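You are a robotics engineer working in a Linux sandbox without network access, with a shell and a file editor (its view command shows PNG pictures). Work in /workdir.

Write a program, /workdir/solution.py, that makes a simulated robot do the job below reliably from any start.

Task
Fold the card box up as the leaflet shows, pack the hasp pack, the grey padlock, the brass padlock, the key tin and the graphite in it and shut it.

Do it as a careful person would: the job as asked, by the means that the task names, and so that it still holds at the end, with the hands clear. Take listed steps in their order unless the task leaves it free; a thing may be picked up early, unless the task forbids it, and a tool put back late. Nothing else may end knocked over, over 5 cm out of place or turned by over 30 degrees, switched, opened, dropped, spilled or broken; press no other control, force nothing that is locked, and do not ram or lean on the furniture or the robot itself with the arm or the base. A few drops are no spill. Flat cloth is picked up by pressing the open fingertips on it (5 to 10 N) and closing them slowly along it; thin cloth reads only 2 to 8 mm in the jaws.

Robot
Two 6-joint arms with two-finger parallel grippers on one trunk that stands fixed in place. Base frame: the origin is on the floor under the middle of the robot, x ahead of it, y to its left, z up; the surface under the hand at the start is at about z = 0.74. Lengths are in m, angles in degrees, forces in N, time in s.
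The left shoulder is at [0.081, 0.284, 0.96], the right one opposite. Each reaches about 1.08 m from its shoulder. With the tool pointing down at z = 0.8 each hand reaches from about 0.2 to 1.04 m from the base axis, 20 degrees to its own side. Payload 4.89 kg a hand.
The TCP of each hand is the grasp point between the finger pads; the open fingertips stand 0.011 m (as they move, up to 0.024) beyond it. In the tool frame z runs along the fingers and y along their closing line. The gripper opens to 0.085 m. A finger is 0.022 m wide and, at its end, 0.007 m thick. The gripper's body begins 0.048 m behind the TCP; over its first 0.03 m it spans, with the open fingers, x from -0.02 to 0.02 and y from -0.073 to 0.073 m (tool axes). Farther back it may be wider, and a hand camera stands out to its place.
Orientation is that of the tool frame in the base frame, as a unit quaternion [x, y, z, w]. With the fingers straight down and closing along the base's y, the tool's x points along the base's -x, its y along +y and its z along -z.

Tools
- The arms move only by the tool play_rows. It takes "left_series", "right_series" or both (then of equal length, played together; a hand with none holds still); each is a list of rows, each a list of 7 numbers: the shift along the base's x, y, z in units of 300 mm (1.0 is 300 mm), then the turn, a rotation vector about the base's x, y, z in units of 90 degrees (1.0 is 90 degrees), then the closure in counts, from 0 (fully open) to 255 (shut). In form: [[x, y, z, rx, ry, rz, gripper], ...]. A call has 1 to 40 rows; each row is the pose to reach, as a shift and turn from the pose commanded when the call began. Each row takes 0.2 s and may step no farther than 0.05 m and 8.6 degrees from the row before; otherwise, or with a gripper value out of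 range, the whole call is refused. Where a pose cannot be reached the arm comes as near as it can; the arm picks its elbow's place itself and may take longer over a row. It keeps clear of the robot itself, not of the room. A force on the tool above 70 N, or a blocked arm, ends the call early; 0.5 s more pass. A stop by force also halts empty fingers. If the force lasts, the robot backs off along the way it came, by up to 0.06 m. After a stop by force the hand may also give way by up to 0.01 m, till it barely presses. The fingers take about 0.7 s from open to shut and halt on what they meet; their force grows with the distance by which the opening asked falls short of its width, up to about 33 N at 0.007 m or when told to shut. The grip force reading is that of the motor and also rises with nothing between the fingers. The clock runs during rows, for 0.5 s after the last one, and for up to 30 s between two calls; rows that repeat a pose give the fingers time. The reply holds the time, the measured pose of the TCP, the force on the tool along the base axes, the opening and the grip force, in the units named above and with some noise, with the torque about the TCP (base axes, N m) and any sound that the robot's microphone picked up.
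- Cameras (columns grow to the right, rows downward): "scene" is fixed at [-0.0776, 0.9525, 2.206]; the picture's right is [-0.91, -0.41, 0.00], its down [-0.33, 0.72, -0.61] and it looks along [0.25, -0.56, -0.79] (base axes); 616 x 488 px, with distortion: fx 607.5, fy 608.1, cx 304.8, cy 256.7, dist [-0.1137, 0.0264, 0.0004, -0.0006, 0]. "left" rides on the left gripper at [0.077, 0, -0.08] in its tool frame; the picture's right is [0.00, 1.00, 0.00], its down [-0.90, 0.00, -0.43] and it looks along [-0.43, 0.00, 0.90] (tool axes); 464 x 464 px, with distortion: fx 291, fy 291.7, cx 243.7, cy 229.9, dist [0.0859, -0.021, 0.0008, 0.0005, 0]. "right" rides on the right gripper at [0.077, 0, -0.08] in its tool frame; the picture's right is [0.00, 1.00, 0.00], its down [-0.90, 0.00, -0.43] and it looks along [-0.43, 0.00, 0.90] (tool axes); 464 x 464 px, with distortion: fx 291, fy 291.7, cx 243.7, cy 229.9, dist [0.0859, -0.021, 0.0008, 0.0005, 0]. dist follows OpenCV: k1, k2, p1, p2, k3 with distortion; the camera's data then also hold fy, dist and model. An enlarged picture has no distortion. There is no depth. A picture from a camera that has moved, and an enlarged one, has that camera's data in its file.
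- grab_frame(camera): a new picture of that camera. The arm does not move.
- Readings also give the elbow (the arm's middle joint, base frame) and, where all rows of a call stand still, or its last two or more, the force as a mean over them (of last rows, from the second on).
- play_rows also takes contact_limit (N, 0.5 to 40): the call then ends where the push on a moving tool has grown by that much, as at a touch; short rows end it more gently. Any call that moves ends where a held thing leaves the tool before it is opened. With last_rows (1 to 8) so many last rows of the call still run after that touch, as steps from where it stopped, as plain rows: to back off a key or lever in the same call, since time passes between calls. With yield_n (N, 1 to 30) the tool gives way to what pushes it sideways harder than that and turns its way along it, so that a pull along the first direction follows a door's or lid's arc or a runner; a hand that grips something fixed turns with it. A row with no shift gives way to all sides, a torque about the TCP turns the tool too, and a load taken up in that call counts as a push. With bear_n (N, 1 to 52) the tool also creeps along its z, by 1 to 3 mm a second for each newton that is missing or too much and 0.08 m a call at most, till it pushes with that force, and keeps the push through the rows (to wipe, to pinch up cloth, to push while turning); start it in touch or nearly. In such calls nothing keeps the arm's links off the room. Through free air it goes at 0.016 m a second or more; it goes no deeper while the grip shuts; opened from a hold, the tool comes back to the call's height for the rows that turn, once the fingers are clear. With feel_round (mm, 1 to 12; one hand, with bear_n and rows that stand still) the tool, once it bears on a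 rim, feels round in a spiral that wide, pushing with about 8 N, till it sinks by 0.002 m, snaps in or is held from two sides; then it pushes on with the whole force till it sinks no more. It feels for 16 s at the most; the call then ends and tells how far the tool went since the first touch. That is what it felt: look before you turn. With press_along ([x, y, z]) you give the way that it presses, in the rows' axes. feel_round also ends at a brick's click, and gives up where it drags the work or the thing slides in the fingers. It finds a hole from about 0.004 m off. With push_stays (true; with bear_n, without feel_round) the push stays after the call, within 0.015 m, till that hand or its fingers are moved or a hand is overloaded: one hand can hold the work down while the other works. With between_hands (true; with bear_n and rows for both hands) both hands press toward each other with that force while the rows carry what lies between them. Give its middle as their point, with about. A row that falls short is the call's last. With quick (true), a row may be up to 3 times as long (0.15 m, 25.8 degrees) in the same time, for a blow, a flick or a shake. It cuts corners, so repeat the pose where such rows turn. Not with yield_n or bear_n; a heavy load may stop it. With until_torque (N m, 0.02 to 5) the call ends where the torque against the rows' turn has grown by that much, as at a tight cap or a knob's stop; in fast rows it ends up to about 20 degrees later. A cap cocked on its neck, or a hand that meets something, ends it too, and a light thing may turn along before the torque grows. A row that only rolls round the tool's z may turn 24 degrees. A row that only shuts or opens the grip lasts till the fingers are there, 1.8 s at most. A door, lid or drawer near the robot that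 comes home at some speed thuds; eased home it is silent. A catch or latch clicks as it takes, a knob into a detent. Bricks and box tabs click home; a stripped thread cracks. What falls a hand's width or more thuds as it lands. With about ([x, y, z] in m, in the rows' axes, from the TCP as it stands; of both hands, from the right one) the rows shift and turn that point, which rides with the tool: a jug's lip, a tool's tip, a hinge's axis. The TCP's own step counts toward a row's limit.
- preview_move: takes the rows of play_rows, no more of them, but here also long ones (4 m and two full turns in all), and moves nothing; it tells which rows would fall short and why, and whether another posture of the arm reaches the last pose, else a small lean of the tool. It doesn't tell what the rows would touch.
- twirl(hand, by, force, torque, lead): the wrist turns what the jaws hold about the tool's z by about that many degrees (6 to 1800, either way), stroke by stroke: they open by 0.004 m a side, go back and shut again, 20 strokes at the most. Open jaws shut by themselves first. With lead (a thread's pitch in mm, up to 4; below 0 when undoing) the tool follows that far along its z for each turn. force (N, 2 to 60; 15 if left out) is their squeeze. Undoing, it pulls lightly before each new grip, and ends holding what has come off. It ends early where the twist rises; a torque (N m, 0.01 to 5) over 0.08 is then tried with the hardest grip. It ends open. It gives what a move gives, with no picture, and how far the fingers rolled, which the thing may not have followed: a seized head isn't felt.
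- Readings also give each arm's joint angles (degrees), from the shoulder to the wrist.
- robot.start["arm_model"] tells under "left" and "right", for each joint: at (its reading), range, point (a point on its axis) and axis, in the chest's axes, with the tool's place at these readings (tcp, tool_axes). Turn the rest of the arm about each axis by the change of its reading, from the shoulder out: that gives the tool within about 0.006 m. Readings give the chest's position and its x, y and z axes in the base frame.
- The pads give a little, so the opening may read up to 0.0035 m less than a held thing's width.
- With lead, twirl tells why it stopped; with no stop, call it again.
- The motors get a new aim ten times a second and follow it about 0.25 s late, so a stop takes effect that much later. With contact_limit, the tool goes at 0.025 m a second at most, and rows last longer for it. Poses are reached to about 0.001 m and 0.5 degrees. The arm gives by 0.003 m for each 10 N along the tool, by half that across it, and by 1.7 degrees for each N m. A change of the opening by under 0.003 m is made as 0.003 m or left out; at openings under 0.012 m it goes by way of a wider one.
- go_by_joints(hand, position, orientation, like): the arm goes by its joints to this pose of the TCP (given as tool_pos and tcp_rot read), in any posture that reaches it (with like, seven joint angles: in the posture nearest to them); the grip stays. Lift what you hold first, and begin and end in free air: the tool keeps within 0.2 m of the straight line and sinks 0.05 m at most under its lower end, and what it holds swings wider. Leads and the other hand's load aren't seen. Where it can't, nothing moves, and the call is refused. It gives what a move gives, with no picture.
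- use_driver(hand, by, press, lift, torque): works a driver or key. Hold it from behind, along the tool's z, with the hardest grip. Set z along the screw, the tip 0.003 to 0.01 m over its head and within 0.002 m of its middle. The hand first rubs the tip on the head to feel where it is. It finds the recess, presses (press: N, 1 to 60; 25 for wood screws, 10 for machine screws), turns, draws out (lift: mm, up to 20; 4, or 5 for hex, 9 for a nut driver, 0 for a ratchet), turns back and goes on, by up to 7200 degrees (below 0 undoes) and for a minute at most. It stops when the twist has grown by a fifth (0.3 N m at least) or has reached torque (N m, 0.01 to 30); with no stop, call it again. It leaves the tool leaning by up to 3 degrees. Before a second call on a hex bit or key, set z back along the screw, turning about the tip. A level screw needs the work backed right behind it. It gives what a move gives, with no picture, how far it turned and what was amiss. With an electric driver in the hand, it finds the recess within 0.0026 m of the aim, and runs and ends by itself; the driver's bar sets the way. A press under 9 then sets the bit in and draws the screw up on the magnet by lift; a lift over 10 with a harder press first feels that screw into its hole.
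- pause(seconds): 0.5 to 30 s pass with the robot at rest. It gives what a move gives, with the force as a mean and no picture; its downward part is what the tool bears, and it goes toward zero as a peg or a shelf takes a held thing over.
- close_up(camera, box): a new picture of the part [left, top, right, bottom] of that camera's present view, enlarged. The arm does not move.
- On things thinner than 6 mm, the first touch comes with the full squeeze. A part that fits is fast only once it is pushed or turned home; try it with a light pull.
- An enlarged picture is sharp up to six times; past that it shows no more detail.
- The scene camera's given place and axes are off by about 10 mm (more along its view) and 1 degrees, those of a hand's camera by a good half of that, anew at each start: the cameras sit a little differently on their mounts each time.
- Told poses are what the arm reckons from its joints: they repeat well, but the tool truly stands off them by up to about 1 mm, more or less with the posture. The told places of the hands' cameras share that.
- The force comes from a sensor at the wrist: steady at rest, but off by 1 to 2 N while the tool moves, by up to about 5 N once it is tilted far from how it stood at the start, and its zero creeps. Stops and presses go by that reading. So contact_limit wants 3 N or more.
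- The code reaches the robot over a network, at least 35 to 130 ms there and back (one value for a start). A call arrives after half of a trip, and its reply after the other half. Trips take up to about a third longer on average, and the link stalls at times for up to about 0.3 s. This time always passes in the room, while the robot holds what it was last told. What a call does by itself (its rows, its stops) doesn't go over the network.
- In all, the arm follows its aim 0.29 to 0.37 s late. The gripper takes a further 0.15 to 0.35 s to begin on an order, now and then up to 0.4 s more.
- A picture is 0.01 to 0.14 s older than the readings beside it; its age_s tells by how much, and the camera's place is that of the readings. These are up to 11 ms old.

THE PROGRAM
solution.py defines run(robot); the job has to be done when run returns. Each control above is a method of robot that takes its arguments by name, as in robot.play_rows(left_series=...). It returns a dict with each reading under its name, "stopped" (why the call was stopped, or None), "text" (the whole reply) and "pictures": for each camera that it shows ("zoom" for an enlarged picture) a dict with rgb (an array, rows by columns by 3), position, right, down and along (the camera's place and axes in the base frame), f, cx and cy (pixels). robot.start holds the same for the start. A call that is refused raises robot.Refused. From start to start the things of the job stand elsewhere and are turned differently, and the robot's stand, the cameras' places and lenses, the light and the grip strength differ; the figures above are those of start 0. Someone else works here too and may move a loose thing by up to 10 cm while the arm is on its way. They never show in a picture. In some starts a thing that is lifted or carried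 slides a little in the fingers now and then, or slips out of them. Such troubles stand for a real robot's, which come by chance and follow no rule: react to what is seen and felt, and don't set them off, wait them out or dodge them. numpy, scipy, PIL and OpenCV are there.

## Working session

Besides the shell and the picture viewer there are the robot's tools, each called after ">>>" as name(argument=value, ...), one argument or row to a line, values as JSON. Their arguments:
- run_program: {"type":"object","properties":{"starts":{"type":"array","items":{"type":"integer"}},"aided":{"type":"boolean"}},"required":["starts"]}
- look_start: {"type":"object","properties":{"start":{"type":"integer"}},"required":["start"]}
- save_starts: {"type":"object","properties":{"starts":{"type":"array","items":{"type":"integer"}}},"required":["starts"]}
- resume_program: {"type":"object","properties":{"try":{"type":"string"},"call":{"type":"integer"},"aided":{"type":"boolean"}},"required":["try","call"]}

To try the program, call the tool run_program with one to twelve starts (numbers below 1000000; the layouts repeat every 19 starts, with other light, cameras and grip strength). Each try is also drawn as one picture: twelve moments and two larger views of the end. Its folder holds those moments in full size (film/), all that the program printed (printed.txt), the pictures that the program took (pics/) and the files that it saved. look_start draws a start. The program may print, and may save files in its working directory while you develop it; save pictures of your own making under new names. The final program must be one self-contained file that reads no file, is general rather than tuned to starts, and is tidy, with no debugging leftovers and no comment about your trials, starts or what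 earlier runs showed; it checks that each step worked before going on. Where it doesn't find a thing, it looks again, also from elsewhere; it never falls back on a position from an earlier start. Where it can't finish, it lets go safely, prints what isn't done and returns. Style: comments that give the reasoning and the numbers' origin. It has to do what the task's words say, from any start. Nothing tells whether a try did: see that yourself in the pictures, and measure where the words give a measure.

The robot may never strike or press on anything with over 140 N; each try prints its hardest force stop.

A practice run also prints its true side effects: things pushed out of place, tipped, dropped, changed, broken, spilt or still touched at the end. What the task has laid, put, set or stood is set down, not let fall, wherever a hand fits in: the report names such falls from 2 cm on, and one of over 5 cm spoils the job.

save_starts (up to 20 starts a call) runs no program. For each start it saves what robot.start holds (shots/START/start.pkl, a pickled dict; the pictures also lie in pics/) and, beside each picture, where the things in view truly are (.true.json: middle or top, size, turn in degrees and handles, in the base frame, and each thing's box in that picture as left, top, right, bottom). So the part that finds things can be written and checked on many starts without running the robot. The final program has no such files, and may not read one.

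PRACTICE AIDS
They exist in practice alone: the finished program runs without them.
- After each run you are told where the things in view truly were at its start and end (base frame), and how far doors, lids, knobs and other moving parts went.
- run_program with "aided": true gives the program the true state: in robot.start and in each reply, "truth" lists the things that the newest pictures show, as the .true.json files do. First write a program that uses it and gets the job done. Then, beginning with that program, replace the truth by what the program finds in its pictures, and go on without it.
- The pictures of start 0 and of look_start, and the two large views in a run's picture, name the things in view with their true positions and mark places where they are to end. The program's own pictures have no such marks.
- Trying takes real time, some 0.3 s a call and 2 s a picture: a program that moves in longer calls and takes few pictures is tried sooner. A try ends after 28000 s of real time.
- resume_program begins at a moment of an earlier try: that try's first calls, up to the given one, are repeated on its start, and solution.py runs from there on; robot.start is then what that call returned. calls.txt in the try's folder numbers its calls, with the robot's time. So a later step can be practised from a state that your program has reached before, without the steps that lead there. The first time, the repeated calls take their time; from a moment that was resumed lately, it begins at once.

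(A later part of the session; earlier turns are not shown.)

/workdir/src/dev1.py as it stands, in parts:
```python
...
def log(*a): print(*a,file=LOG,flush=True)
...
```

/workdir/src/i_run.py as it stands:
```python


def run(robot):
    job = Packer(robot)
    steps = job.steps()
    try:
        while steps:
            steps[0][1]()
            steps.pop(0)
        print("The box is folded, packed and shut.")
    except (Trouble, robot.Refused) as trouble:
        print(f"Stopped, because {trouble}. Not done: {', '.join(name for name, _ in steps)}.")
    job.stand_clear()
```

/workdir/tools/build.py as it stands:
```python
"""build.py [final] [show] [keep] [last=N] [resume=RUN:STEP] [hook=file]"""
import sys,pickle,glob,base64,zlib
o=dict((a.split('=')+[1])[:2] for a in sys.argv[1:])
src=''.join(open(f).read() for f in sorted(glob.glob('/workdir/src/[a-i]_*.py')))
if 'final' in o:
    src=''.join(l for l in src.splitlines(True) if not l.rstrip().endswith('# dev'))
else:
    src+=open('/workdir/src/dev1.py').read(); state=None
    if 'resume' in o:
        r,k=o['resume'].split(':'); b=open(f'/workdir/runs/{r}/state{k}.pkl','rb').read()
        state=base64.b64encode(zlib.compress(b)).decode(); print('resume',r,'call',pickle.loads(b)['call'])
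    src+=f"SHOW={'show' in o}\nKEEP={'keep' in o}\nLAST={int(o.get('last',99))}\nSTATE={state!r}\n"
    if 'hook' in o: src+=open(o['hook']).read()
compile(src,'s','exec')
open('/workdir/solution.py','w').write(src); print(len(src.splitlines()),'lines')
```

```bash
cd /workdir
cut -c1-190 runs/043_start17/log.txt | head -100
```

```text
== 0 find the blank #0 0s real 0
   survey 797 0.93 6 [-2.1 -2.3  0.6 -0.2 -0.3 -0.4] [ 3.9  5.1 11.8  0.5  0.1 -0.6]
   [18s #13] true at [0.2 0.1] 0.0 
== 1 fold the sides up #13 18s real 17
   side room {'far': np.float64(122.02996080815332), 'near': np.float64(-14.675426503849451)}
   glance 17 0.16 [ -0.7 -23.4   0. ] -1.0
   look [(np.int64(160), np.float64(0.9))] {}
   [28s #19] true at [ 0.2 -0.1] -0.0 
   glance 18 0.16 [ -1.8 -79.5   0. ] -0.7
   look [(np.int64(159), np.float64(0.89))] {}
   [37s #25] true at [ 0.3 -0. ] -0.0 
   hold [-6.3  1.2 45. ] [-36.7  49.2   5.2]
   table -0.2 [-2.9 -0.9  4.2]
   push 14.4 41.5 slid -1.0 [14.8 -0.7 -0.1]
   [72s #38] peak FL [-6.4  0.8 45.4] FR [12.   1.   4.4] ls=146 lbe=-27 lfe=-27
   STOP stopped in row 3 (left hand): the held thing left the tool; the commanded pose is now the measured one
   look [(np.int64(135), np.float64(0.81)), (np.int64(135), np.float64(0.81))] {'far side': 86}
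   [82s #44] true at [-0.1 -0.3] -0.0 ls=86 lfe=-12 lbe=-12
   goal [ 500. -200.  740.] 90 move [ 65.6 -31.9  14.6] cost 1153 6
   glance 100 0.88 [-1.3 -0.9  0. ] 0.0
   goal [ 500. -200.  740.] 90 move [ 65.6 -31.9  14.6] cost 1153 6
   look [(np.int64(263), np.float64(1.0))] {}
   [100s #54] true at [ 0.4 -0.3] -0.1 
   glance 45 0.47 [ 0.4 -1.8  0. ] -0.4
   look [(np.int64(260), np.float64(1.0))] {}
   [108s #60] true at [ 0.1 -0.4] -0.1 
   glance 43 0.44 [ 0.  -2.1  0. ] -0.5
   look [(np.int64(261), np.float64(1.0))] {}
   [116s #66] true at [ 0.3 -0.4] -0.1 
   hold [-1.8 -0.7 42.2] [ 37.5 -50.3   5. ]
   table -1.0 [0.5 1.9 1.4]
   push 14.4 41.5 slid -1.5 [-14.5  -0.2   4.6]
   [151s #79] peak FL [-10.9   0.3   5.7] FR [ 1.8  1.1 42.6] rs=144 rfe=-23 rbe=-23
   STOP stopped in row 3 (right hand): the held thing left the tool; the commanded pose is now the measured one
   look [(np.int64(231), np.float64(0.94))] {'near side': 86}
   [160s #85] true at [ 0.  -0.3] 0.0 rs=86
== 2 fold the front ears in #85 160s real 185
   glance 48 0.4 [-0.3 -0.6  0. ] -0.4
   look [(np.int64(251), np.float64(0.98))] {}
   [169s #91] true at [ 0.1 -0.3] 0.0 
   glance 52 0.39 [-0.5 -0.6  0. ] -0.4
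   look [(np.int64(250), np.float64(0.97))] {}
   [177s #97] true at [-0.1 -0.1] 0.0 
   hold [-3.7 -0.8 43.5] [  0.3 -60.4   3.7]
   [194s #106] ear peak FL [0.6 0.9 0.4] FR [-4.  -0.6 43.1] lfe=154 ls=89 rbe=-10
   [207s #112] ear peak FL [-2.2  2.6  3. ] FR [-0.2 -9.5 44.4] rs=134 rfe=-0 ls=86
   STOP stopped in row 3 (right hand): the held thing left the tool; the commanded pose is now the measured one
   look [(np.int64(238), np.float64(0.96))] {'far front ear': 92, 'near front ear': 3}
   [216s #118] true at [ 0.4 -0.8] 0.2 lfe=83 rs=86
   glance 54 0.46 [-0.6  1.   0. ] -0.7
   look [(np.int64(236), np.float64(0.97))] {}
   [225s #124] true at [ 0.3 -1. ] 0.2 
   glance 49 0.43 [-0.6  0.8  0. ] -0.4
   look [(np.int64(237), np.float64(0.96))] {}
   [234s #130] true at [ 0.3 -0.6] 0.2 
   hold [-3.9 -1.  43.2] [  0.7 -60.2   3.7]
   [250s #139] ear peak FL [-2.2  2.4  2.8] FR [  2.  -14.4  43.4] rs=132
   STOP stopped in row 3 (right hand): the held thing left the tool; the commanded pose is now the measured one
   look [(np.int64(232), np.float64(0.97))] {'far front ear': 95, 'near front ear': 5}
   [260s #145] true at [ 0.2 -0.3] -0.2 rfe=4 rs=86
   glance 50 0.41 [-0.4  1.   0. ] -0.8
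   look [(np.int64(228), np.float64(0.95))] {}
   [268s #151] true at [ 0.2 -0.3] -0.1 
   glance 55 0.49 [-0.3  1.   0. ] -0.6
   look [(np.int64(228), np.float64(0.94))] {}
   [276s #157] true at [ 0.1 -0.5] -0.2 
   hold [-1.9  1.2 43.2] [  0.7 -60.4   3.9]
   [293s #166] ear peak FL [-2.4  8.5  1.4] FR [-2.1 -7.1 27.1] rfe=15 rs=100
   STOP stopped in row 3 (right hand): the held thing left the tool; the commanded pose is now the measured one
   look [(np.int64(108), np.float64(0.48)), (np.int64(219), np.float64(0.89))] {'far front ear': 96, 'near front ear': 83}
   [302s #172] true at [ 0.6 -0.2] 0.0 
== 3 lock the front wall #172 302s real 345
   glance 55 0.51 [-0.4  0.5  0. ] -0.4
   look [(np.int64(210), np.float64(0.9))] {}
   [312s #178] true at [ 0.5 -0.4] 0.0 rs=86
   glance 58 0.55 [-0.3  0.2  0. ] -0.5
   look [(np.int64(210), np.float64(0.91))] {}
   [320s #184] true at [ 0.5 -0.4] 0.0 
   hold [-2.9 -6.8 42.9] [  0.6 -60.2   3.8]
   table -0.9 [ 0.7 -0.3  2.1]
   push 17.0 44.0 slid -1.0 [-1.3 16.6  5.7]
   STOP stopped in row 21 (left hand): the force on the tool passed its limit at 79 N (the readings are from after the stop); the commanded pose is now the measured one
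Starting the step again: stopped in row 21 (left hand): the force on the tool passed its limit at 79 N (the readings are from after the stop); the commanded pose is now the measured one
   look [(np.int64(154), np.float64(0.62)), (np.int64(105), np.float64(0.45))] {'front wall': 55, 'inner wall': 28}
   [371s #204] true at [-0.8 -0.3] 0.1 iw=28 wt=9 rfe=68 fw=56 ls=76
   glance 104 0.53 [-0.7 -0.8  0. ] 0.2
   look [(np.int64(154), np.float64(0.62)), (np.int64(150), np.float64(0.59))] {}
   [381s #210] true at [-1.7 -0.3] 0.3 
   glance 119 0.6 [ 4.3 -0.9  0. ] 0.4
   hold [-4.6 -6.6 45.6] [  0.5 -59.4   3.7]
   [406s #221] rolled FL [0.7 1.4 1.9] FR [-4.2 -4.3 45.1] wt=60 iw=116 fw=89 rfe=131 rs=54 ls=70 rbe=-6
   STOP stopped in row 3 (left hand): the held thing left the tool; the commanded pose is now the measured one
   !! room 6
   HEARD click, click
   [417s #229] press 38 clicks 2 FL [ 0.1  2.2 -0.2] FR [-7.2 -2.9 33. ] lfe=126 wt=97 fw=87 iw=85 rfe=118
   look [(np.int64(167), np.float64(0.65)), (np.int64(76), np.float64(0.31))] {'front wall': 58}
   [426s #234] true at [-0.4 -0.2] -0.3 wt=88 iw=94 rfe=97 fw=58 lfe=112
   glance 92 0.67 [8.9 0.2 0. ] 0.1
   look [(np.int64(169), np.float64(0.66)), (np.int64(169), np.float64(0.66))] {}
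   [435s #240] true at [-0.5 -0.2] -0.3 
```

```bash
cd /workdir && cat > tools/lg.py <<'E'
import sys,re
run=sys.argv[1]; a,b=(int(x) for x in (sys.argv[2:4]+['0','99'][len(sys.argv[2:4]):])); on=False; n=0
for l in open(f'/workdir/runs/{run}/log.txt'):
    if l.startswith('=='): on=a<=int(l.split()[1])<=b
    l=re.sub(r'np\.\w+\(([^)]*)\)',r'\1',l.rstrip()); l=l.replace('; the commanded pose is now the measured one','').replace('(the readings are from after the stop)','')
    if 'left the tool' in l and 'row 3' in l: continue
    if 'q' in sys.argv and re.match(r'\s+(glance|look|goal|table|hold|side room)',l): continue
    if on: print(l[:170]); n+=1
    if n>=int(sys.argv[4] if len(sys.argv)>4 else 80): break
E
python3 tools/lg.py 043_start0 1 3 48 q; echo; python3 tools/lg.py 043_start14 2 3 26 q;  echo; python3 tools/lg.py 043_start6 2 3 26 q
```

```text
== 1 fold the sides up #13 18s real 18
   push 15.9 41.5 slid -1.0 [-15.6  -1.1   4.5]
   [55s #28] peak FL [-11.2   0.9   5. ] FR [ 1.4 -0.4 44.7] rs=145 rfe=-24 rbe=-24
   [64s #34] true at [ 0.1 -0.4] 0.1 rs=86
   [80s #44] true at [ 0.1 -0.2] 0.1
   [88s #50] true at [ 0.1 -0. ] 0.1
   [96s #56] true at [ 0.1 -0.1] 0.1
   push 15.0 41.5 slid -1.0 [15.2 -1.1 -0.1]
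   [133s #69] peak FL [-6.4  0.6 44.2] FR [11.5 -1.3  5.7] ls=146 lbe=-27 rfe=-11 lfe=-27
   [143s #75] true at [-0.  -0.2] 0.0 ls=87 lfe=-13 lbe=-13
== 2 fold the front ears in #75 143s real 174
   [152s #81] true at [-0.2 -0.1] 0.1
   [160s #87] true at [-0.2  0. ] 0.1
   [179s #96] ear peak FL [-0.1  0.6 -0.2] FR [-3.8  0.9 43.4] lfe=154 rbe=-11
   [190s #102] ear peak FL [-2.5  3.   2.7] FR [  0.5 -11.7  44.1] rs=135 rfe=-1
   [199s #108] true at [-0.3 -0.3] 0.2 lfe=83 rs=86
   [207s #114] true at [-0.1 -0.4] 0.1
   [216s #120] true at [-0.2 -0.3] 0.2
   [233s #129] ear peak FL [-2.7  2.9  3.5] FR [  1.4 -15.6  42.8] rs=134
   [242s #135] true at [-0.6 -0.4] -0.0 rs=86
   [251s #141] true at [-0.3 -0.3] -0.0
   [259s #147] true at [-0.3 -0.2] -0.0
   [280s #156] ear peak FL [-0.6  5.1 -0.3] FR [ 0.3 -3.5  7.7] rfe=16 rs=97
   [289s #162] true at [-0.2 -0.2] -0.1
== 3 lock the front wall #162 289s real 338
   push 17.9 44.0 slid -1.1 [-2.6 17.7  5.2]
   STOP stopped in row 22 (left hand): the force on the tool passed its limit at 75 N 
Starting the step again: stopped in row 22 (left hand): the force on the tool passed its limit at 75 N 
   [347s #187] true at [-1.2 -0.3] 0.0 iw=34 wt=17 rfe=74 fw=53 ls=76 rs=49
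   [358s #196] true at [-1.5 -0.2] 0.1
Starting the step again: the box was not found
   [382s #217] true at [-1.3 -0.1] 0.1
   [393s #226] true at [-1.3 -0.2] 0.1
   STOP stopped in row 22 (left hand): the held thing left the tool
   [420s #238] rolled FL [-5.4 -8.7 30.2] FR [-3.3 -4.8 43.1] wt=26 iw=60 rfe=127 fw=90 rs=70 lfe=94 ls=79
   !! room 3
   !! room 3
   STOP stopped in row 1 (left hand): the held thing left the tool
   [439s #247] press 38 clicks 0 FL [-0.7 -8.1 21.3] FR [-1.8  0.9  6.5] wt=40 iw=54 rfe=137 lfe=93 ls=82 rs=80
   [453s #251] press 37 clicks 0 FL [-0.5  0.4  0.1] FR [-0.4  0.   7.2] iw=57 fw=89 rfe=138 rs=84
   STOP stopped in row 2 (left hand): the held thing left the tool
   STOP stopped in row 2 (left hand): the held thing left the tool
   STOP stopped in row 2 (left hand): the held thing left the tool
   STOP stopped in row 2 (left hand): the held thing left the tool
   STOP stopped in row 2 (left hand): the held thing left the tool
   STOP stopped in row 2 (left hand): the held thing left the tool
   STOP stopped in row 2 (left hand): the held thing left the tool
   [476s #262] press 35 clicks 0 FL [-0.9  2.  -0.1] FR [  4.3 -12.9  55.8] rfe=128 wt=62 iw=43 fw=87 ls=85 rs=92

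== 2 fold the front ears in #75 147s real 176
   [156s #81] true at [ 0.9 -0.8] 0.2
   [164s #87] true at [ 0.8 -0.7] 0.1
   [182s #96] ear peak FL [-2.6  3.2 44.6] FR [ 1.4  0.9 -0.2] rfe=153 rs=90 lbe=-11
   STOP stopped in row 4 (left hand): the held thing left the tool
   [196s #103] ear peak FL [ 1.7 -8.3 16.7] FR [-6.  13.7  4. ] lfe=25 ls=103 fw=-4 rs=87 wt=2 rfe=82
   [206s #109] true at [ 1.2 -1. ] 0.0 fw=-0 lfe=12 wt=0
== 3 lock the front wall #109 206s real 244
   push 15.6 44.0 slid -1.4 [-1.2 14.8  0.2]
   STOP stopped in row 22 (right hand): the force on the tool passed its limit at 70 N 
Starting the step again: stopped in row 22 (right hand): the force on the tool passed its limit at 70 N 
   [268s #140] true at [ 1.  -0.8] 0.1 iw=36 rfe=88 rs=71 wt=4 fw=59 lfe=73
   [285s #155] true at [ 1.1 -1. ] 0.0
   [300s #170] true at [ 1. -1.] 0.0
   [325s #179] rolled FL [-2.9 -2.1 44. ] FR [0.6 0.9 2.7] iw=132 wt=42 fw=89 lfe=131 ls=53 rs=69 lbe=-6
   !! room 5
   [337s #186] press 38 clicks 0 FL [-6.8 -1.6 30.9] FR [ 0.4  1.  -1.1] rfe=106 iw=134 wt=48 fw=84 lfe=101 ls=51
   [342s #190] press 37 clicks 0 FL [-5.1 -2.4 30.5] FR [ 0.8  1.6 -1.2] iw=121 wt=62
   [347s #194] press 35 clicks 0 FL [-4.1 -2.  30.8] FR [-0.   1.1 -0.5] wt=73 iw=111 fw=82
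   [368s #209] true at [ 0.2 -1.1] 0.1 wt=60 iw=119 fw=58 lfe=98
   [385s #224] true at [ 0.6 -0.9] 0.2
   [401s #239] true at [ 0.9 -1.2] 0.2
   [427s #248] rolled FL [-2.5 -1.2 43.8] FR [0.9 1.4 1. ] iw=125 wt=57 fw=88 lfe=107 ls=49 rs=72 rfe=114
   !! room 6
   !! room 6
   [438s #255] press 38 clicks 0 FL [-4.  -1.  26.2] FR [-0.1  0.7 -0.4] rfe=101 wt=74 iw=110 fw=74 lfe=93

== 2 fold the front ears in #102 198s real 242
   [207s #108] true at [-0.3  0.2] -0.1
   [215s #114] true at [-0.4  0.2] -0.1
   [233s #123] ear peak FL [0.2 1.3 0.1] FR [-3.8 -0.4 44.2] lfe=154 ls=89 rbe=-10 rs=86
   [244s #129] ear peak FL [-2.4  2.9  3.6] FR [-0.2 -9.2 46.6] rs=135 rfe=-2 ls=87
   [254s #135] true at [0.2 0.1] -0.2 lfe=82 rfe=2
   [271s #146] ear peak FL [-2.8  3.2  2.8] FR [ -0.  -13.2  44.4] rfe=-0
   [280s #152] true at [ 0.1 -0.3] 0.2 rfe=2
   [288s #158] true at [ 0.1 -0.2] 0.2
   [296s #164] true at [-0.1 -0.3] 0.2
   [313s #173] ear peak FL [-8.2  8.3  9.9] FR [ 3.8 -1.7 15.1] rfe=26 rs=104 fw=-6 wt=4
   [322s #179] true at [-0.4 -0.2] 0.0 rfe=14 wt=1 fw=-0
== 3 lock the front wall #179 322s real 388
   [332s #185] true at [-0.4 -0.1] 0.1 rs=86
   [339s #191] true at [-0.3  0. ] 0.0
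   push 16.7 44.0 slid -0.9 [-3.8 16.3  3. ]
   STOP stopped in row 21 (left hand): the force on the tool passed its limit at 76 N 
Starting the step again: stopped in row 21 (left hand): the force on the tool passed its limit at 76 N 
   STOP stopped in row 7 (right hand): the held thing left the tool
   [390s #212] true at [1.  0.2] -0.2 iw=23 wt=9 rfe=68 fw=56 lfe=86
   [415s #223] rolled FL [-5.  13.7 22.4] FR [-3.4 -5.7 44.1] wt=26 fw=106 rfe=145 iw=43 rs=68 rbe=-4 ls=69
   [437s #231] press 38 clicks 0 FL [0.2 0.8 2.3] FR [ 1.8 -0.8 -0.3] lfe=142 wt=20 rfe=137 iw=45 ls=65 rs=60 lbe=-10
   [450s #235] press 37 clicks 0 FL [0.3 0.5 2.4] FR [ 1.9 -0.3  0.3]
   [463s #239] press 35 clicks 0 FL [ 0.1 -0.2  2.5] FR [ 2.  -0.   0.7]
   [471s #244] true at [-0.2 -0.3] -0.1 iw=31 wt=12 rfe=82 fw=62 lfe=87
   [480s #250] true at [ 0.7 -0.2] 0.3
```

```bash
cd /workdir && ls -la . src tools runs | head -120 && wc -l src/*.py
```

```text
.:
total 124
drwxr-xr-x  9 agent agent  4096 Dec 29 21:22 .
drwxr-xr-x 22 root  root   4096 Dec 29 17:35 ..
drwxr-xr-x  2 agent agent  4096 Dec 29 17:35 pics
drwxr-xr-x 63 agent agent  4096 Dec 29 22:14 runs
drwxr-xr-x 21 agent agent  4096 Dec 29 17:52 shots
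-rw-r--r--  1 agent agent 81791 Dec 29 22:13 solution.py
drwxr-xr-x  3 agent agent  4096 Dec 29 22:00 src
drwxr-xr-x  3 agent agent  4096 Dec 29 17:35 start0
drwxr-xr-x  2 agent agent  4096 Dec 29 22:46 tools
drwxr-xr-x  2 agent agent  4096 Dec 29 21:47 v

runs:
total 252
drwxr-xr-x 63 agent agent 4096 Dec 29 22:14 .
drwxr-xr-x  9 agent agent 4096 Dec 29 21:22 ..
drwxr-xr-x  4 agent agent 4096 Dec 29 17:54 002_start2
drwxr-xr-x  4 agent agent 4096 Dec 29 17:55 003_start2
drwxr-xr-x  4 agent agent 4096 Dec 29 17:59 004_start8
drwxr-xr-x  4 agent agent 4096 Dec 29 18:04 005_start8
drwxr-xr-x  4 agent agent 4096 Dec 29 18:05 006_start8
drwxr-xr-x  4 agent agent 4096 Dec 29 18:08 007_start8
drwxr-xr-x  4 agent agent 4096 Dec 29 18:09 008_start8
drwxr-xr-x  4 agent agent 4096 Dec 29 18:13 009_start8
drwxr-xr-x  4 agent agent 4096 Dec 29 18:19 010_start8
drwxr-xr-x  4 agent agent 4096 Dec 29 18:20 011_start8
drwxr-xr-x  4 agent agent 4096 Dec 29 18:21 012_start8
drwxr-xr-x  4 agent agent 4096 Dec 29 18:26 013_start17
drwxr-xr-x  4 agent agent 4096 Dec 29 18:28 014_start17
drwxr-xr-x  4 agent agent 4096 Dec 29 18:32 015_start17
drwxr-xr-x  4 agent agent 4096 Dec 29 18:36 016_start17
drwxr-xr-x  4 agent agent 4096 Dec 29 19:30 017_start17
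drwxr-xr-x  4 agent agent 4096 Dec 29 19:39 018_start17
drwxr-xr-x  4 agent agent 4096 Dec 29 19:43 019_start17
drwxr-xr-x  4 agent agent 4096 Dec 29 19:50 020_start17
drwxr-xr-x  4 agent agent 4096 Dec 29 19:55 021_start17
drwxr-xr-x  4 agent agent 4096 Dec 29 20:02 022_start17
drwxr-xr-x  4 agent agent 4096 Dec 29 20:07 023_start17
drwxr-xr-x  4 agent agent 4096 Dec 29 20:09 024_start17
drwxr-xr-x  4 agent agent 4096 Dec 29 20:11 025_start17
drwxr-xr-x  4 agent agent 4096 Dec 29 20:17 026_start17
drwxr-xr-x  4 agent agent 4096 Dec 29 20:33 027_start17
drwxr-xr-x  4 agent agent 4096 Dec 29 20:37 028_start17
drwxr-xr-x  4 agent agent 4096 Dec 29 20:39 029_start17
drwxr-xr-x  4 agent agent 4096 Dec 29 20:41 030_start17
drwxr-xr-x  4 agent agent 4096 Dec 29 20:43 031_start17
drwxr-xr-x  4 agent agent 4096 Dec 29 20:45 032_start17
drwxr-xr-x  4 agent agent 4096 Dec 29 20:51 033_start17
drwxr-xr-x  4 agent agent 4096 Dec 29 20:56 034_start17
drwxr-xr-x  4 agent agent 4096 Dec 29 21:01 035_start17
drwxr-xr-x  4 agent agent 4096 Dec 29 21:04 036_start17
drwxr-xr-x  4 agent agent 4096 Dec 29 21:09 037_start17
drwxr-xr-x  4 agent agent 4096 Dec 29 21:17 038_start17
drwxr-xr-x  4 agent agent 4096 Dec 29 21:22 039_start17
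drwxr-xr-x  4 agent agent 4096 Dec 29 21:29 040_start0
drwxr-xr-x  4 agent agent 4096 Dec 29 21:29 040_start14
drwxr-xr-x  4 agent agent 4096 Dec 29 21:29 040_start6
drwxr-xr-x  4 agent agent 4096 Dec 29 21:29 040_start9
drwxr-xr-x  4 agent agent 4096 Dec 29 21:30 041_start1
drwxr-xr-x  4 agent agent 4096 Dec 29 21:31 041_start10
drwxr-xr-x  4 agent agent 4096 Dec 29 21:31 041_start11
drwxr-xr-x  4 agent agent 4096 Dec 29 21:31 041_start12
drwxr-xr-x  4 agent agent 4096 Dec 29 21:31 041_start13
drwxr-xr-x  4 agent agent 4096 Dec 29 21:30 041_start15
drwxr-xr-x  4 agent agent 4096 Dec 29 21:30 041_start2
drwxr-xr-x  4 agent agent 4096 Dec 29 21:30 041_start3
drwxr-xr-x  4 agent agent 4096 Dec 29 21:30 041_start4
drwxr-xr-x  4 agent agent 4096 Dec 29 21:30 041_start5
drwxr-xr-x  4 agent agent 4096 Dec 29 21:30 041_start7
drwxr-xr-x  4 agent agent 4096 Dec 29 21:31 041_start8
drwxr-xr-x  4 agent agent 4096 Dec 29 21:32 042_start16
drwxr-xr-x  4 agent agent 4096 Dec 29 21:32 042_start17
drwxr-xr-x  4 agent agent 4096 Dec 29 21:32 042_start18
drwxr-xr-x  4 agent agent 4096 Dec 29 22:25 043_start0
drwxr-xr-x  4 agent agent 4096 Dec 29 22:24 043_start14
drwxr-xr-x  4 agent agent 4096 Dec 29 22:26 043_start17
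drwxr-xr-x  4 agent agent 4096 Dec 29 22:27 043_start6

src:
total 120
drwxr-xr-x 3 agent agent  4096 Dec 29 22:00 .
drwxr-xr-x 9 agent agent  4096 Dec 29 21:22 ..
-rw-r--r-- 1 agent agent  4714 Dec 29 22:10 a_kin.py
-rw-r--r-- 1 agent agent  6525 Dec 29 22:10 b_rig.py
-rw-r--r-- 1 agent agent  4039 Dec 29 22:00 c_box.py
-rw-r--r-- 1 agent agent 14091 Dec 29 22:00 d_eyes.py
-rw-r--r-- 1 agent agent  4889 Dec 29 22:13 dev1.py
-rw-r--r-- 1 agent agent  4121 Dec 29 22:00 e_items.py
-rw-r--r-- 1 agent agent 10989 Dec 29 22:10 f_work.py
-rw-r--r-- 1 agent agent 18874 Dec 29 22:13 g_fold.py
-rw-r--r-- 1 agent agent 13143 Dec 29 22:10 h_pack.py
-rw-r--r-- 1 agent agent   366 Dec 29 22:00 i_run.py
-rw-r--r-- 1 agent agent  1434 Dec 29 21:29 m.py
drwxr-xr-x 2 agent agent  4096 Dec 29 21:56 old

tools:
total 44
drwxr-xr-x 2 agent agent 4096 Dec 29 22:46 .
drwxr-xr-x 9 agent agent 4096 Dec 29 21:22 ..
-rw-r--r-- 1 agent agent  885 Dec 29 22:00 build.py
-rw-r--r-- 1 agent agent  956 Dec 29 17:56 cam.py
-rw-r--r-- 1 agent agent  690 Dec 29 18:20 grip.py
-rw-r--r-- 1 agent agent  592 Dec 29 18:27 last.py
-rw-r--r-- 1 agent agent 2013 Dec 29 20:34 lay.py
-rw-r--r-- 1 agent agent  630 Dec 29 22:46 lg.py
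-rw-r--r-- 1 agent agent 4678 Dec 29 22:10 mock.py
-rw-r--r-- 1 agent agent 1705 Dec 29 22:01 off.py
  121 src/a_kin.py
  143 src/b_rig.py
   77 src/c_box.py
  252 src/d_eyes.py
   88 src/dev1.py
   64 src/e_items.py
  217 src/f_work.py
  343 src/g_fold.py
  238 src/h_pack.py
   13 src/i_run.py
   29 src/m.py
 1585 total
```

```bash
cd /workdir && cat src/a_kin.py src/b_rig.py
```

```text
import contextlib
import itertools
import re

import numpy as np
import cv2
from scipy.optimize import least_squares
from scipy.spatial import ConvexHull
from scipy.spatial.transform import Rotation

HANDS = ("left", "right")
UP = np.array([0.0, 0.0, 1.0])
TABLE = 740.0


class Trouble(Exception):
    """A step did not work out and cannot be mended."""


def unit(v):
    v = np.asarray(v, float)
    return v / np.linalg.norm(v)


def ray(angle):
    return np.array([np.cos(angle), np.sin(angle)])


def turn(rotvec):
    return cv2.Rodrigues(np.asarray(rotvec, float))[0]


def rotvec(matrix):
    return Rotation.from_matrix(matrix).as_rotvec()


def axes(fingers, camera):
    """Tool axes (columns) with z along `fingers` and the hand camera on the side `camera`."""
    z = unit(fingers)
    x = unit(camera - z * np.dot(camera, z))
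    return np.column_stack([x, np.cross(z, x), z])


def tip_reach(gap):
    """How far the fingertips stand beyond the TCP: they swing on a 57.5 mm link,
    from the stated 11 mm when open to 24 mm when shut."""
    return np.sqrt(57.5 ** 2 - (gap / 2 - 5.5) ** 2) - 33.0


def chain(a, b, radius, count):
    return np.column_stack([np.linspace(a, b, count), np.full(count, radius)])


def gripper_balls(gap):
    """Balls (x, y, z, radius; tool frame) that cover the gripper, its camera and its cable box."""
    tip, share = tip_reach(gap), gap / 85
    parts = [chain((0, 0, -190), (0, 0, -85), 42, 5), chain((45, 0, -115), (80, 0, -101), 25, 3),
             chain((-40, 0, -103), (-40, 0, -103), 27, 1)]
    for side in (-1, 1):
        knuckle = (0, side * (gap / 2 + 21), tip - 51)
        parts += [chain((0, side * (gap / 2 + 3), tip - 10), (0, side * (gap / 2 + 3), tip - 40), 11, 3),
                  chain(knuckle, (0, side * (53 + 8 * share), -64 - 24 * share), 14, 4),
                  chain((0, side * (gap / 2 + 6), tip - 52), (0, side * 13, -78), 19, 3)]
    return np.vstack(parts)


class Arm:
    """Kinematics of one arm, from the model that the robot tells at the start."""
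    USED = [0, 1, 3, 4, 5, 6]

    def __init__(self, model, chest):
        self.zero = np.radians(model["at"])[self.USED]
        self.range = np.radians(model["range"])[self.USED]
        self.points = np.array(model["point"])[self.USED] * 1000 + chest
        self.base = self.points[0, :2]
        self.axes = np.array([unit(a) for a in np.array(model["axis"])[self.USED]])
        self.tcp = np.array(model["tcp"]) * 1000 + chest
        self.tool = Rotation.from_matrix(np.array(model["tool_axes"]).T).as_matrix()

    def forward(self, q):
        R, t, points, dirs = np.eye(3), np.zeros(3), [], []
        for point, axis, change in zip(self.points, self.axes, q - self.zero):
            points.append(R @ point + t)
            dirs.append(R @ axis)
            R = R @ turn(axis * change)
            t = points[-1] - R @ point
        return R @ self.tcp + t, R @ self.tool, np.array(points), np.array(dirs)

    def solve(self, p, R, q):
        """Joint angles next to q that give the pose, or None."""
        for _ in range(40):
            at, tool, points, dirs = self.forward(q)
            error = np.r_[(p - at) / 300, cv2.Rodrigues(R @ tool.T)[0].ravel()]
            if np.abs(error).max() < 1e-3:
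                return q
            J = np.hstack([np.cross(dirs, at - points) / 300, dirs]).T
            step = np.linalg.solve(J.T @ J + 1e-4 * np.eye(6), J.T @ error)
            q = q + step * min(1, 0.4 / np.abs(step).max())
        return None

    def within(self, q):
        """Whether all joints are off their stops, and the elbow well short of straight."""
        margin = np.radians([3, 3, 10, 3, 3, 3])
        return bool(np.all(q > self.range[:, 0] + margin) and np.all(q < self.range[:, 1] - margin.min()))

    def balls(self, q, gap):
        """Balls (x, y, z, radius; base frame) that cover the arm and its gripper."""
        at, tool, (_, shoulder, elbow, wrist1, wrist2, _), dirs = self.forward(q)
        inward = unit(wrist2 - wrist1)
        upper = elbow + inward * np.dot(shoulder - elbow, inward)
        wrist3 = at - tool[:, 2] * 242
        hand = gripper_balls(gap)
        hand[:, :3] = hand[:, :3] @ tool.T + at
        return np.vstack([chain(shoulder, upper, 60, 8), chain(upper, elbow, 62, 3), chain(elbow, wrist1, 42, 12),
                          chain(wrist1 - inward * 20, wrist2, 42, 5),
                          chain(wrist2 + unit(wrist2 - wrist3) * 25, wrist3, 42, 5),
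                          chain(wrist3 - tool[:, 2] * 28, wrist3 + tool[:, 2] * 30, 42, 3), hand])


def ball_gap(a, b):
    return (np.linalg.norm(a[:, None, :3] - b[None, :, :3], axis=2) - a[:, None, 3] - b[None, :, 3]).min()


class Pose:
    """TCP position (mm, base frame), tool axes and jaw opening (mm)."""

    def __init__(self, p, R, gap):
        self.p, self.R, self.gap = np.asarray(p, float), R, gap

    @property
    def tip(self):
        return self.p + self.R[:, 2] * tip_reach(self.gap)

    def moved(self, shift=(0, 0, 0), gap=None):
        return Pose(self.p + shift, self.R, self.gap if gap is None else gap)


class Rig:
    """Both arms, driven by absolute poses instead of rows."""
    ROW_TURN = np.radians(8.3)      # just under the 8.6 degrees that a row may turn

    def __init__(self, robot):
        self.robot, self.reply = robot, robot.start
        chest = np.array(robot.start["chest position"]) * 1000
        self.arms = {h: Arm(robot.start["arm_model"][h], chest) for h in HANDS}
        self.aim = {h: self.measured(h) for h in HANDS}
        self.obstacles, self.clicks = [], 0

    def measured(self, hand):
        return Pose(np.array(self.reply[hand + "_tool_pos"]) * 1000,
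                    Rotation.from_quat(self.reply[hand + "_tcp_rot"]).as_matrix(), min(self.opening(hand), 85))

    def opening(self, hand):
        return self.reply[hand + "_finger_gap"] * 1000

    def force(self, hand):
        return np.array(self.reply.get(hand + "_mean force", self.reply[hand + "_contact_force"]), float)

    def joints(self, hand):
        return np.radians(self.reply[hand + "_joint angles"])[Arm.USED]

    def settle(self, hand):
        """Take the measured pose as the aim, after the robot has chosen the aim itself."""
        self.aim[hand] = self.measured(hand).moved(gap=self.aim[hand].gap)

    def line(self, hand, a, b, q, step):
        """Rows from pose a to pose b and their joint angles. The wrist rolls whichever way round
        its last joint allows."""
        arm = self.arms[hand]
        across = np.cross(a.R[:, 2], b.R[:, 2])
        swing = across / max(np.linalg.norm(across), 1e-9) * np.arccos(np.clip(a.R[:, 2] @ b.R[:, 2], -1, 1))
        short = rotvec((turn(swing) @ a.R).T @ b.R)[2]
        for roll in (short, short - np.copysign(2 * np.pi, short)):
            count = max(np.linalg.norm(b.p - a.p) / step, np.hypot(np.linalg.norm(swing), roll) / self.ROW_TURN)
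            count = max(1, int(np.ceil(count - 1e-6)))
            poses, angles, now = [], [], q
            for t in np.arange(1, count + 1) / count:
                pose = Pose(a.p + (b.p - a.p) * t, turn(swing * t) @ a.R @ turn(UP * roll * t),
                            a.gap + (b.gap - a.gap) * t)
                now = arm.solve(pose.p, pose.R, now)
                if now is None or not arm.within(now):
                    break
                poses.append(pose)
                angles.append(now)
            else:
                return poses, angles
        raise Trouble(f"the {hand} arm cannot reach {np.round(b.p)}")

    def plan(self, ways, step, state):
        """Rows (pose and joint angles) for the hands in `ways`, from `state`; all equally many."""
        rows = {}
        for hand, way in ways.items():
            rows[hand] = [state[hand]]
            for goal in way:
                pose, q = rows[hand][-1]
                rows[hand] += zip(*self.line(hand, pose, goal, q, step))
        count = max(map(len, rows.values()))
        return {h: (r + r[-1:] * (count - len(r)))[1:] for h, r in rows.items()}

    def state(self):
        return {h: (self.aim[h], self.joints(h)) for h in HANDS}

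    def clearance(self, stages, step=45):
        """Row by row, the room (mm) between the arms, or an arm and an obstacle, if these moves were made in turn."""
        state, rooms = self.state(), []
        for ways in stages:
            for row in zip(*[[(h, r) for r in rows] for h, rows in self.plan(ways, step, state).items()]):
                state.update(row)
                balls = {h: self.arms[h].balls(q, pose.gap) for h, (pose, q) in state.items()}
                rooms.append(min([ball_gap(*balls.values())] + [room(balls[h]) for room in self.obstacles for h in ways]))
        return rooms

    def can(self, stages):
        with contextlib.suppress(Trouble):
            return min(self.clearance(stages)) > 5
        return False

    def move(self, ways, step=45, rest=0, carrying=False, **options):
        """Run each hand along its list of poses, `step` mm a row, then stand for `rest` rows.
        Gives the robot's reason if it stopped early."""
        room = min(self.clearance([ways], step))
        if room < 6: log("   !! room", round(room))  # dev
        if room < 0:
            raise Trouble("there is no room for the arms")
        rows = {h: [pose for pose, _ in r + r[-1:] * rest] for h, r in self.plan(ways, step, self.state()).items()}
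        count = max(map(len, rows.values()))
        first = 0
        while first < count:
            last = min(first + 40, count)
            # A call ends before it has turned a hand by half a turn, where a rotation vector flips.
            while any(np.linalg.norm(rotvec(pose.R @ self.aim[h].R.T)) > 2.9
                      for h in rows for pose in rows[h][first:last]):
                last -= 1
            series = {h + "_series": [self.row(h, pose) for pose in rows[h][first:last]] for h in rows}
            self.reply = self.robot.play_rows(**series, **options)
            self.clicks += str(self.reply.get("heard")).count("click")
            self.aim.update({h: rows[h][last - 1] for h in rows})
            stop = self.reply["stopped"]
            if stop:
                for h in rows:
                    self.settle(h)
                if carrying or "left the tool" not in stop:
                    return stop
                # Card that springs out of the fingers is no loss: go on with the row that was cut short.
                last = first + int(re.search(r"row (\d+)", stop).group(1)) - 1
                for h in rows:
                    rows[h].insert(last, rows[h][max(last - 1, 0)])
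                count += 1
            first = last
        return None

    def go(self, ways, **options):
        """A move that has no reason to stop early."""
        stop = self.move(ways, **options)
        if stop:
            raise Trouble(stop)

    def wait(self, seconds):
        self.reply = self.robot.pause(seconds=seconds)

    def row(self, hand, pose):
        aim = self.aim[hand]
        return [*map(float, (pose.p - aim.p) / 300), *map(float, rotvec(pose.R @ aim.R.T) / (np.pi / 2)),
                int(round(np.clip(255 * (1 - pose.gap / 85), 0, 255)))]
```

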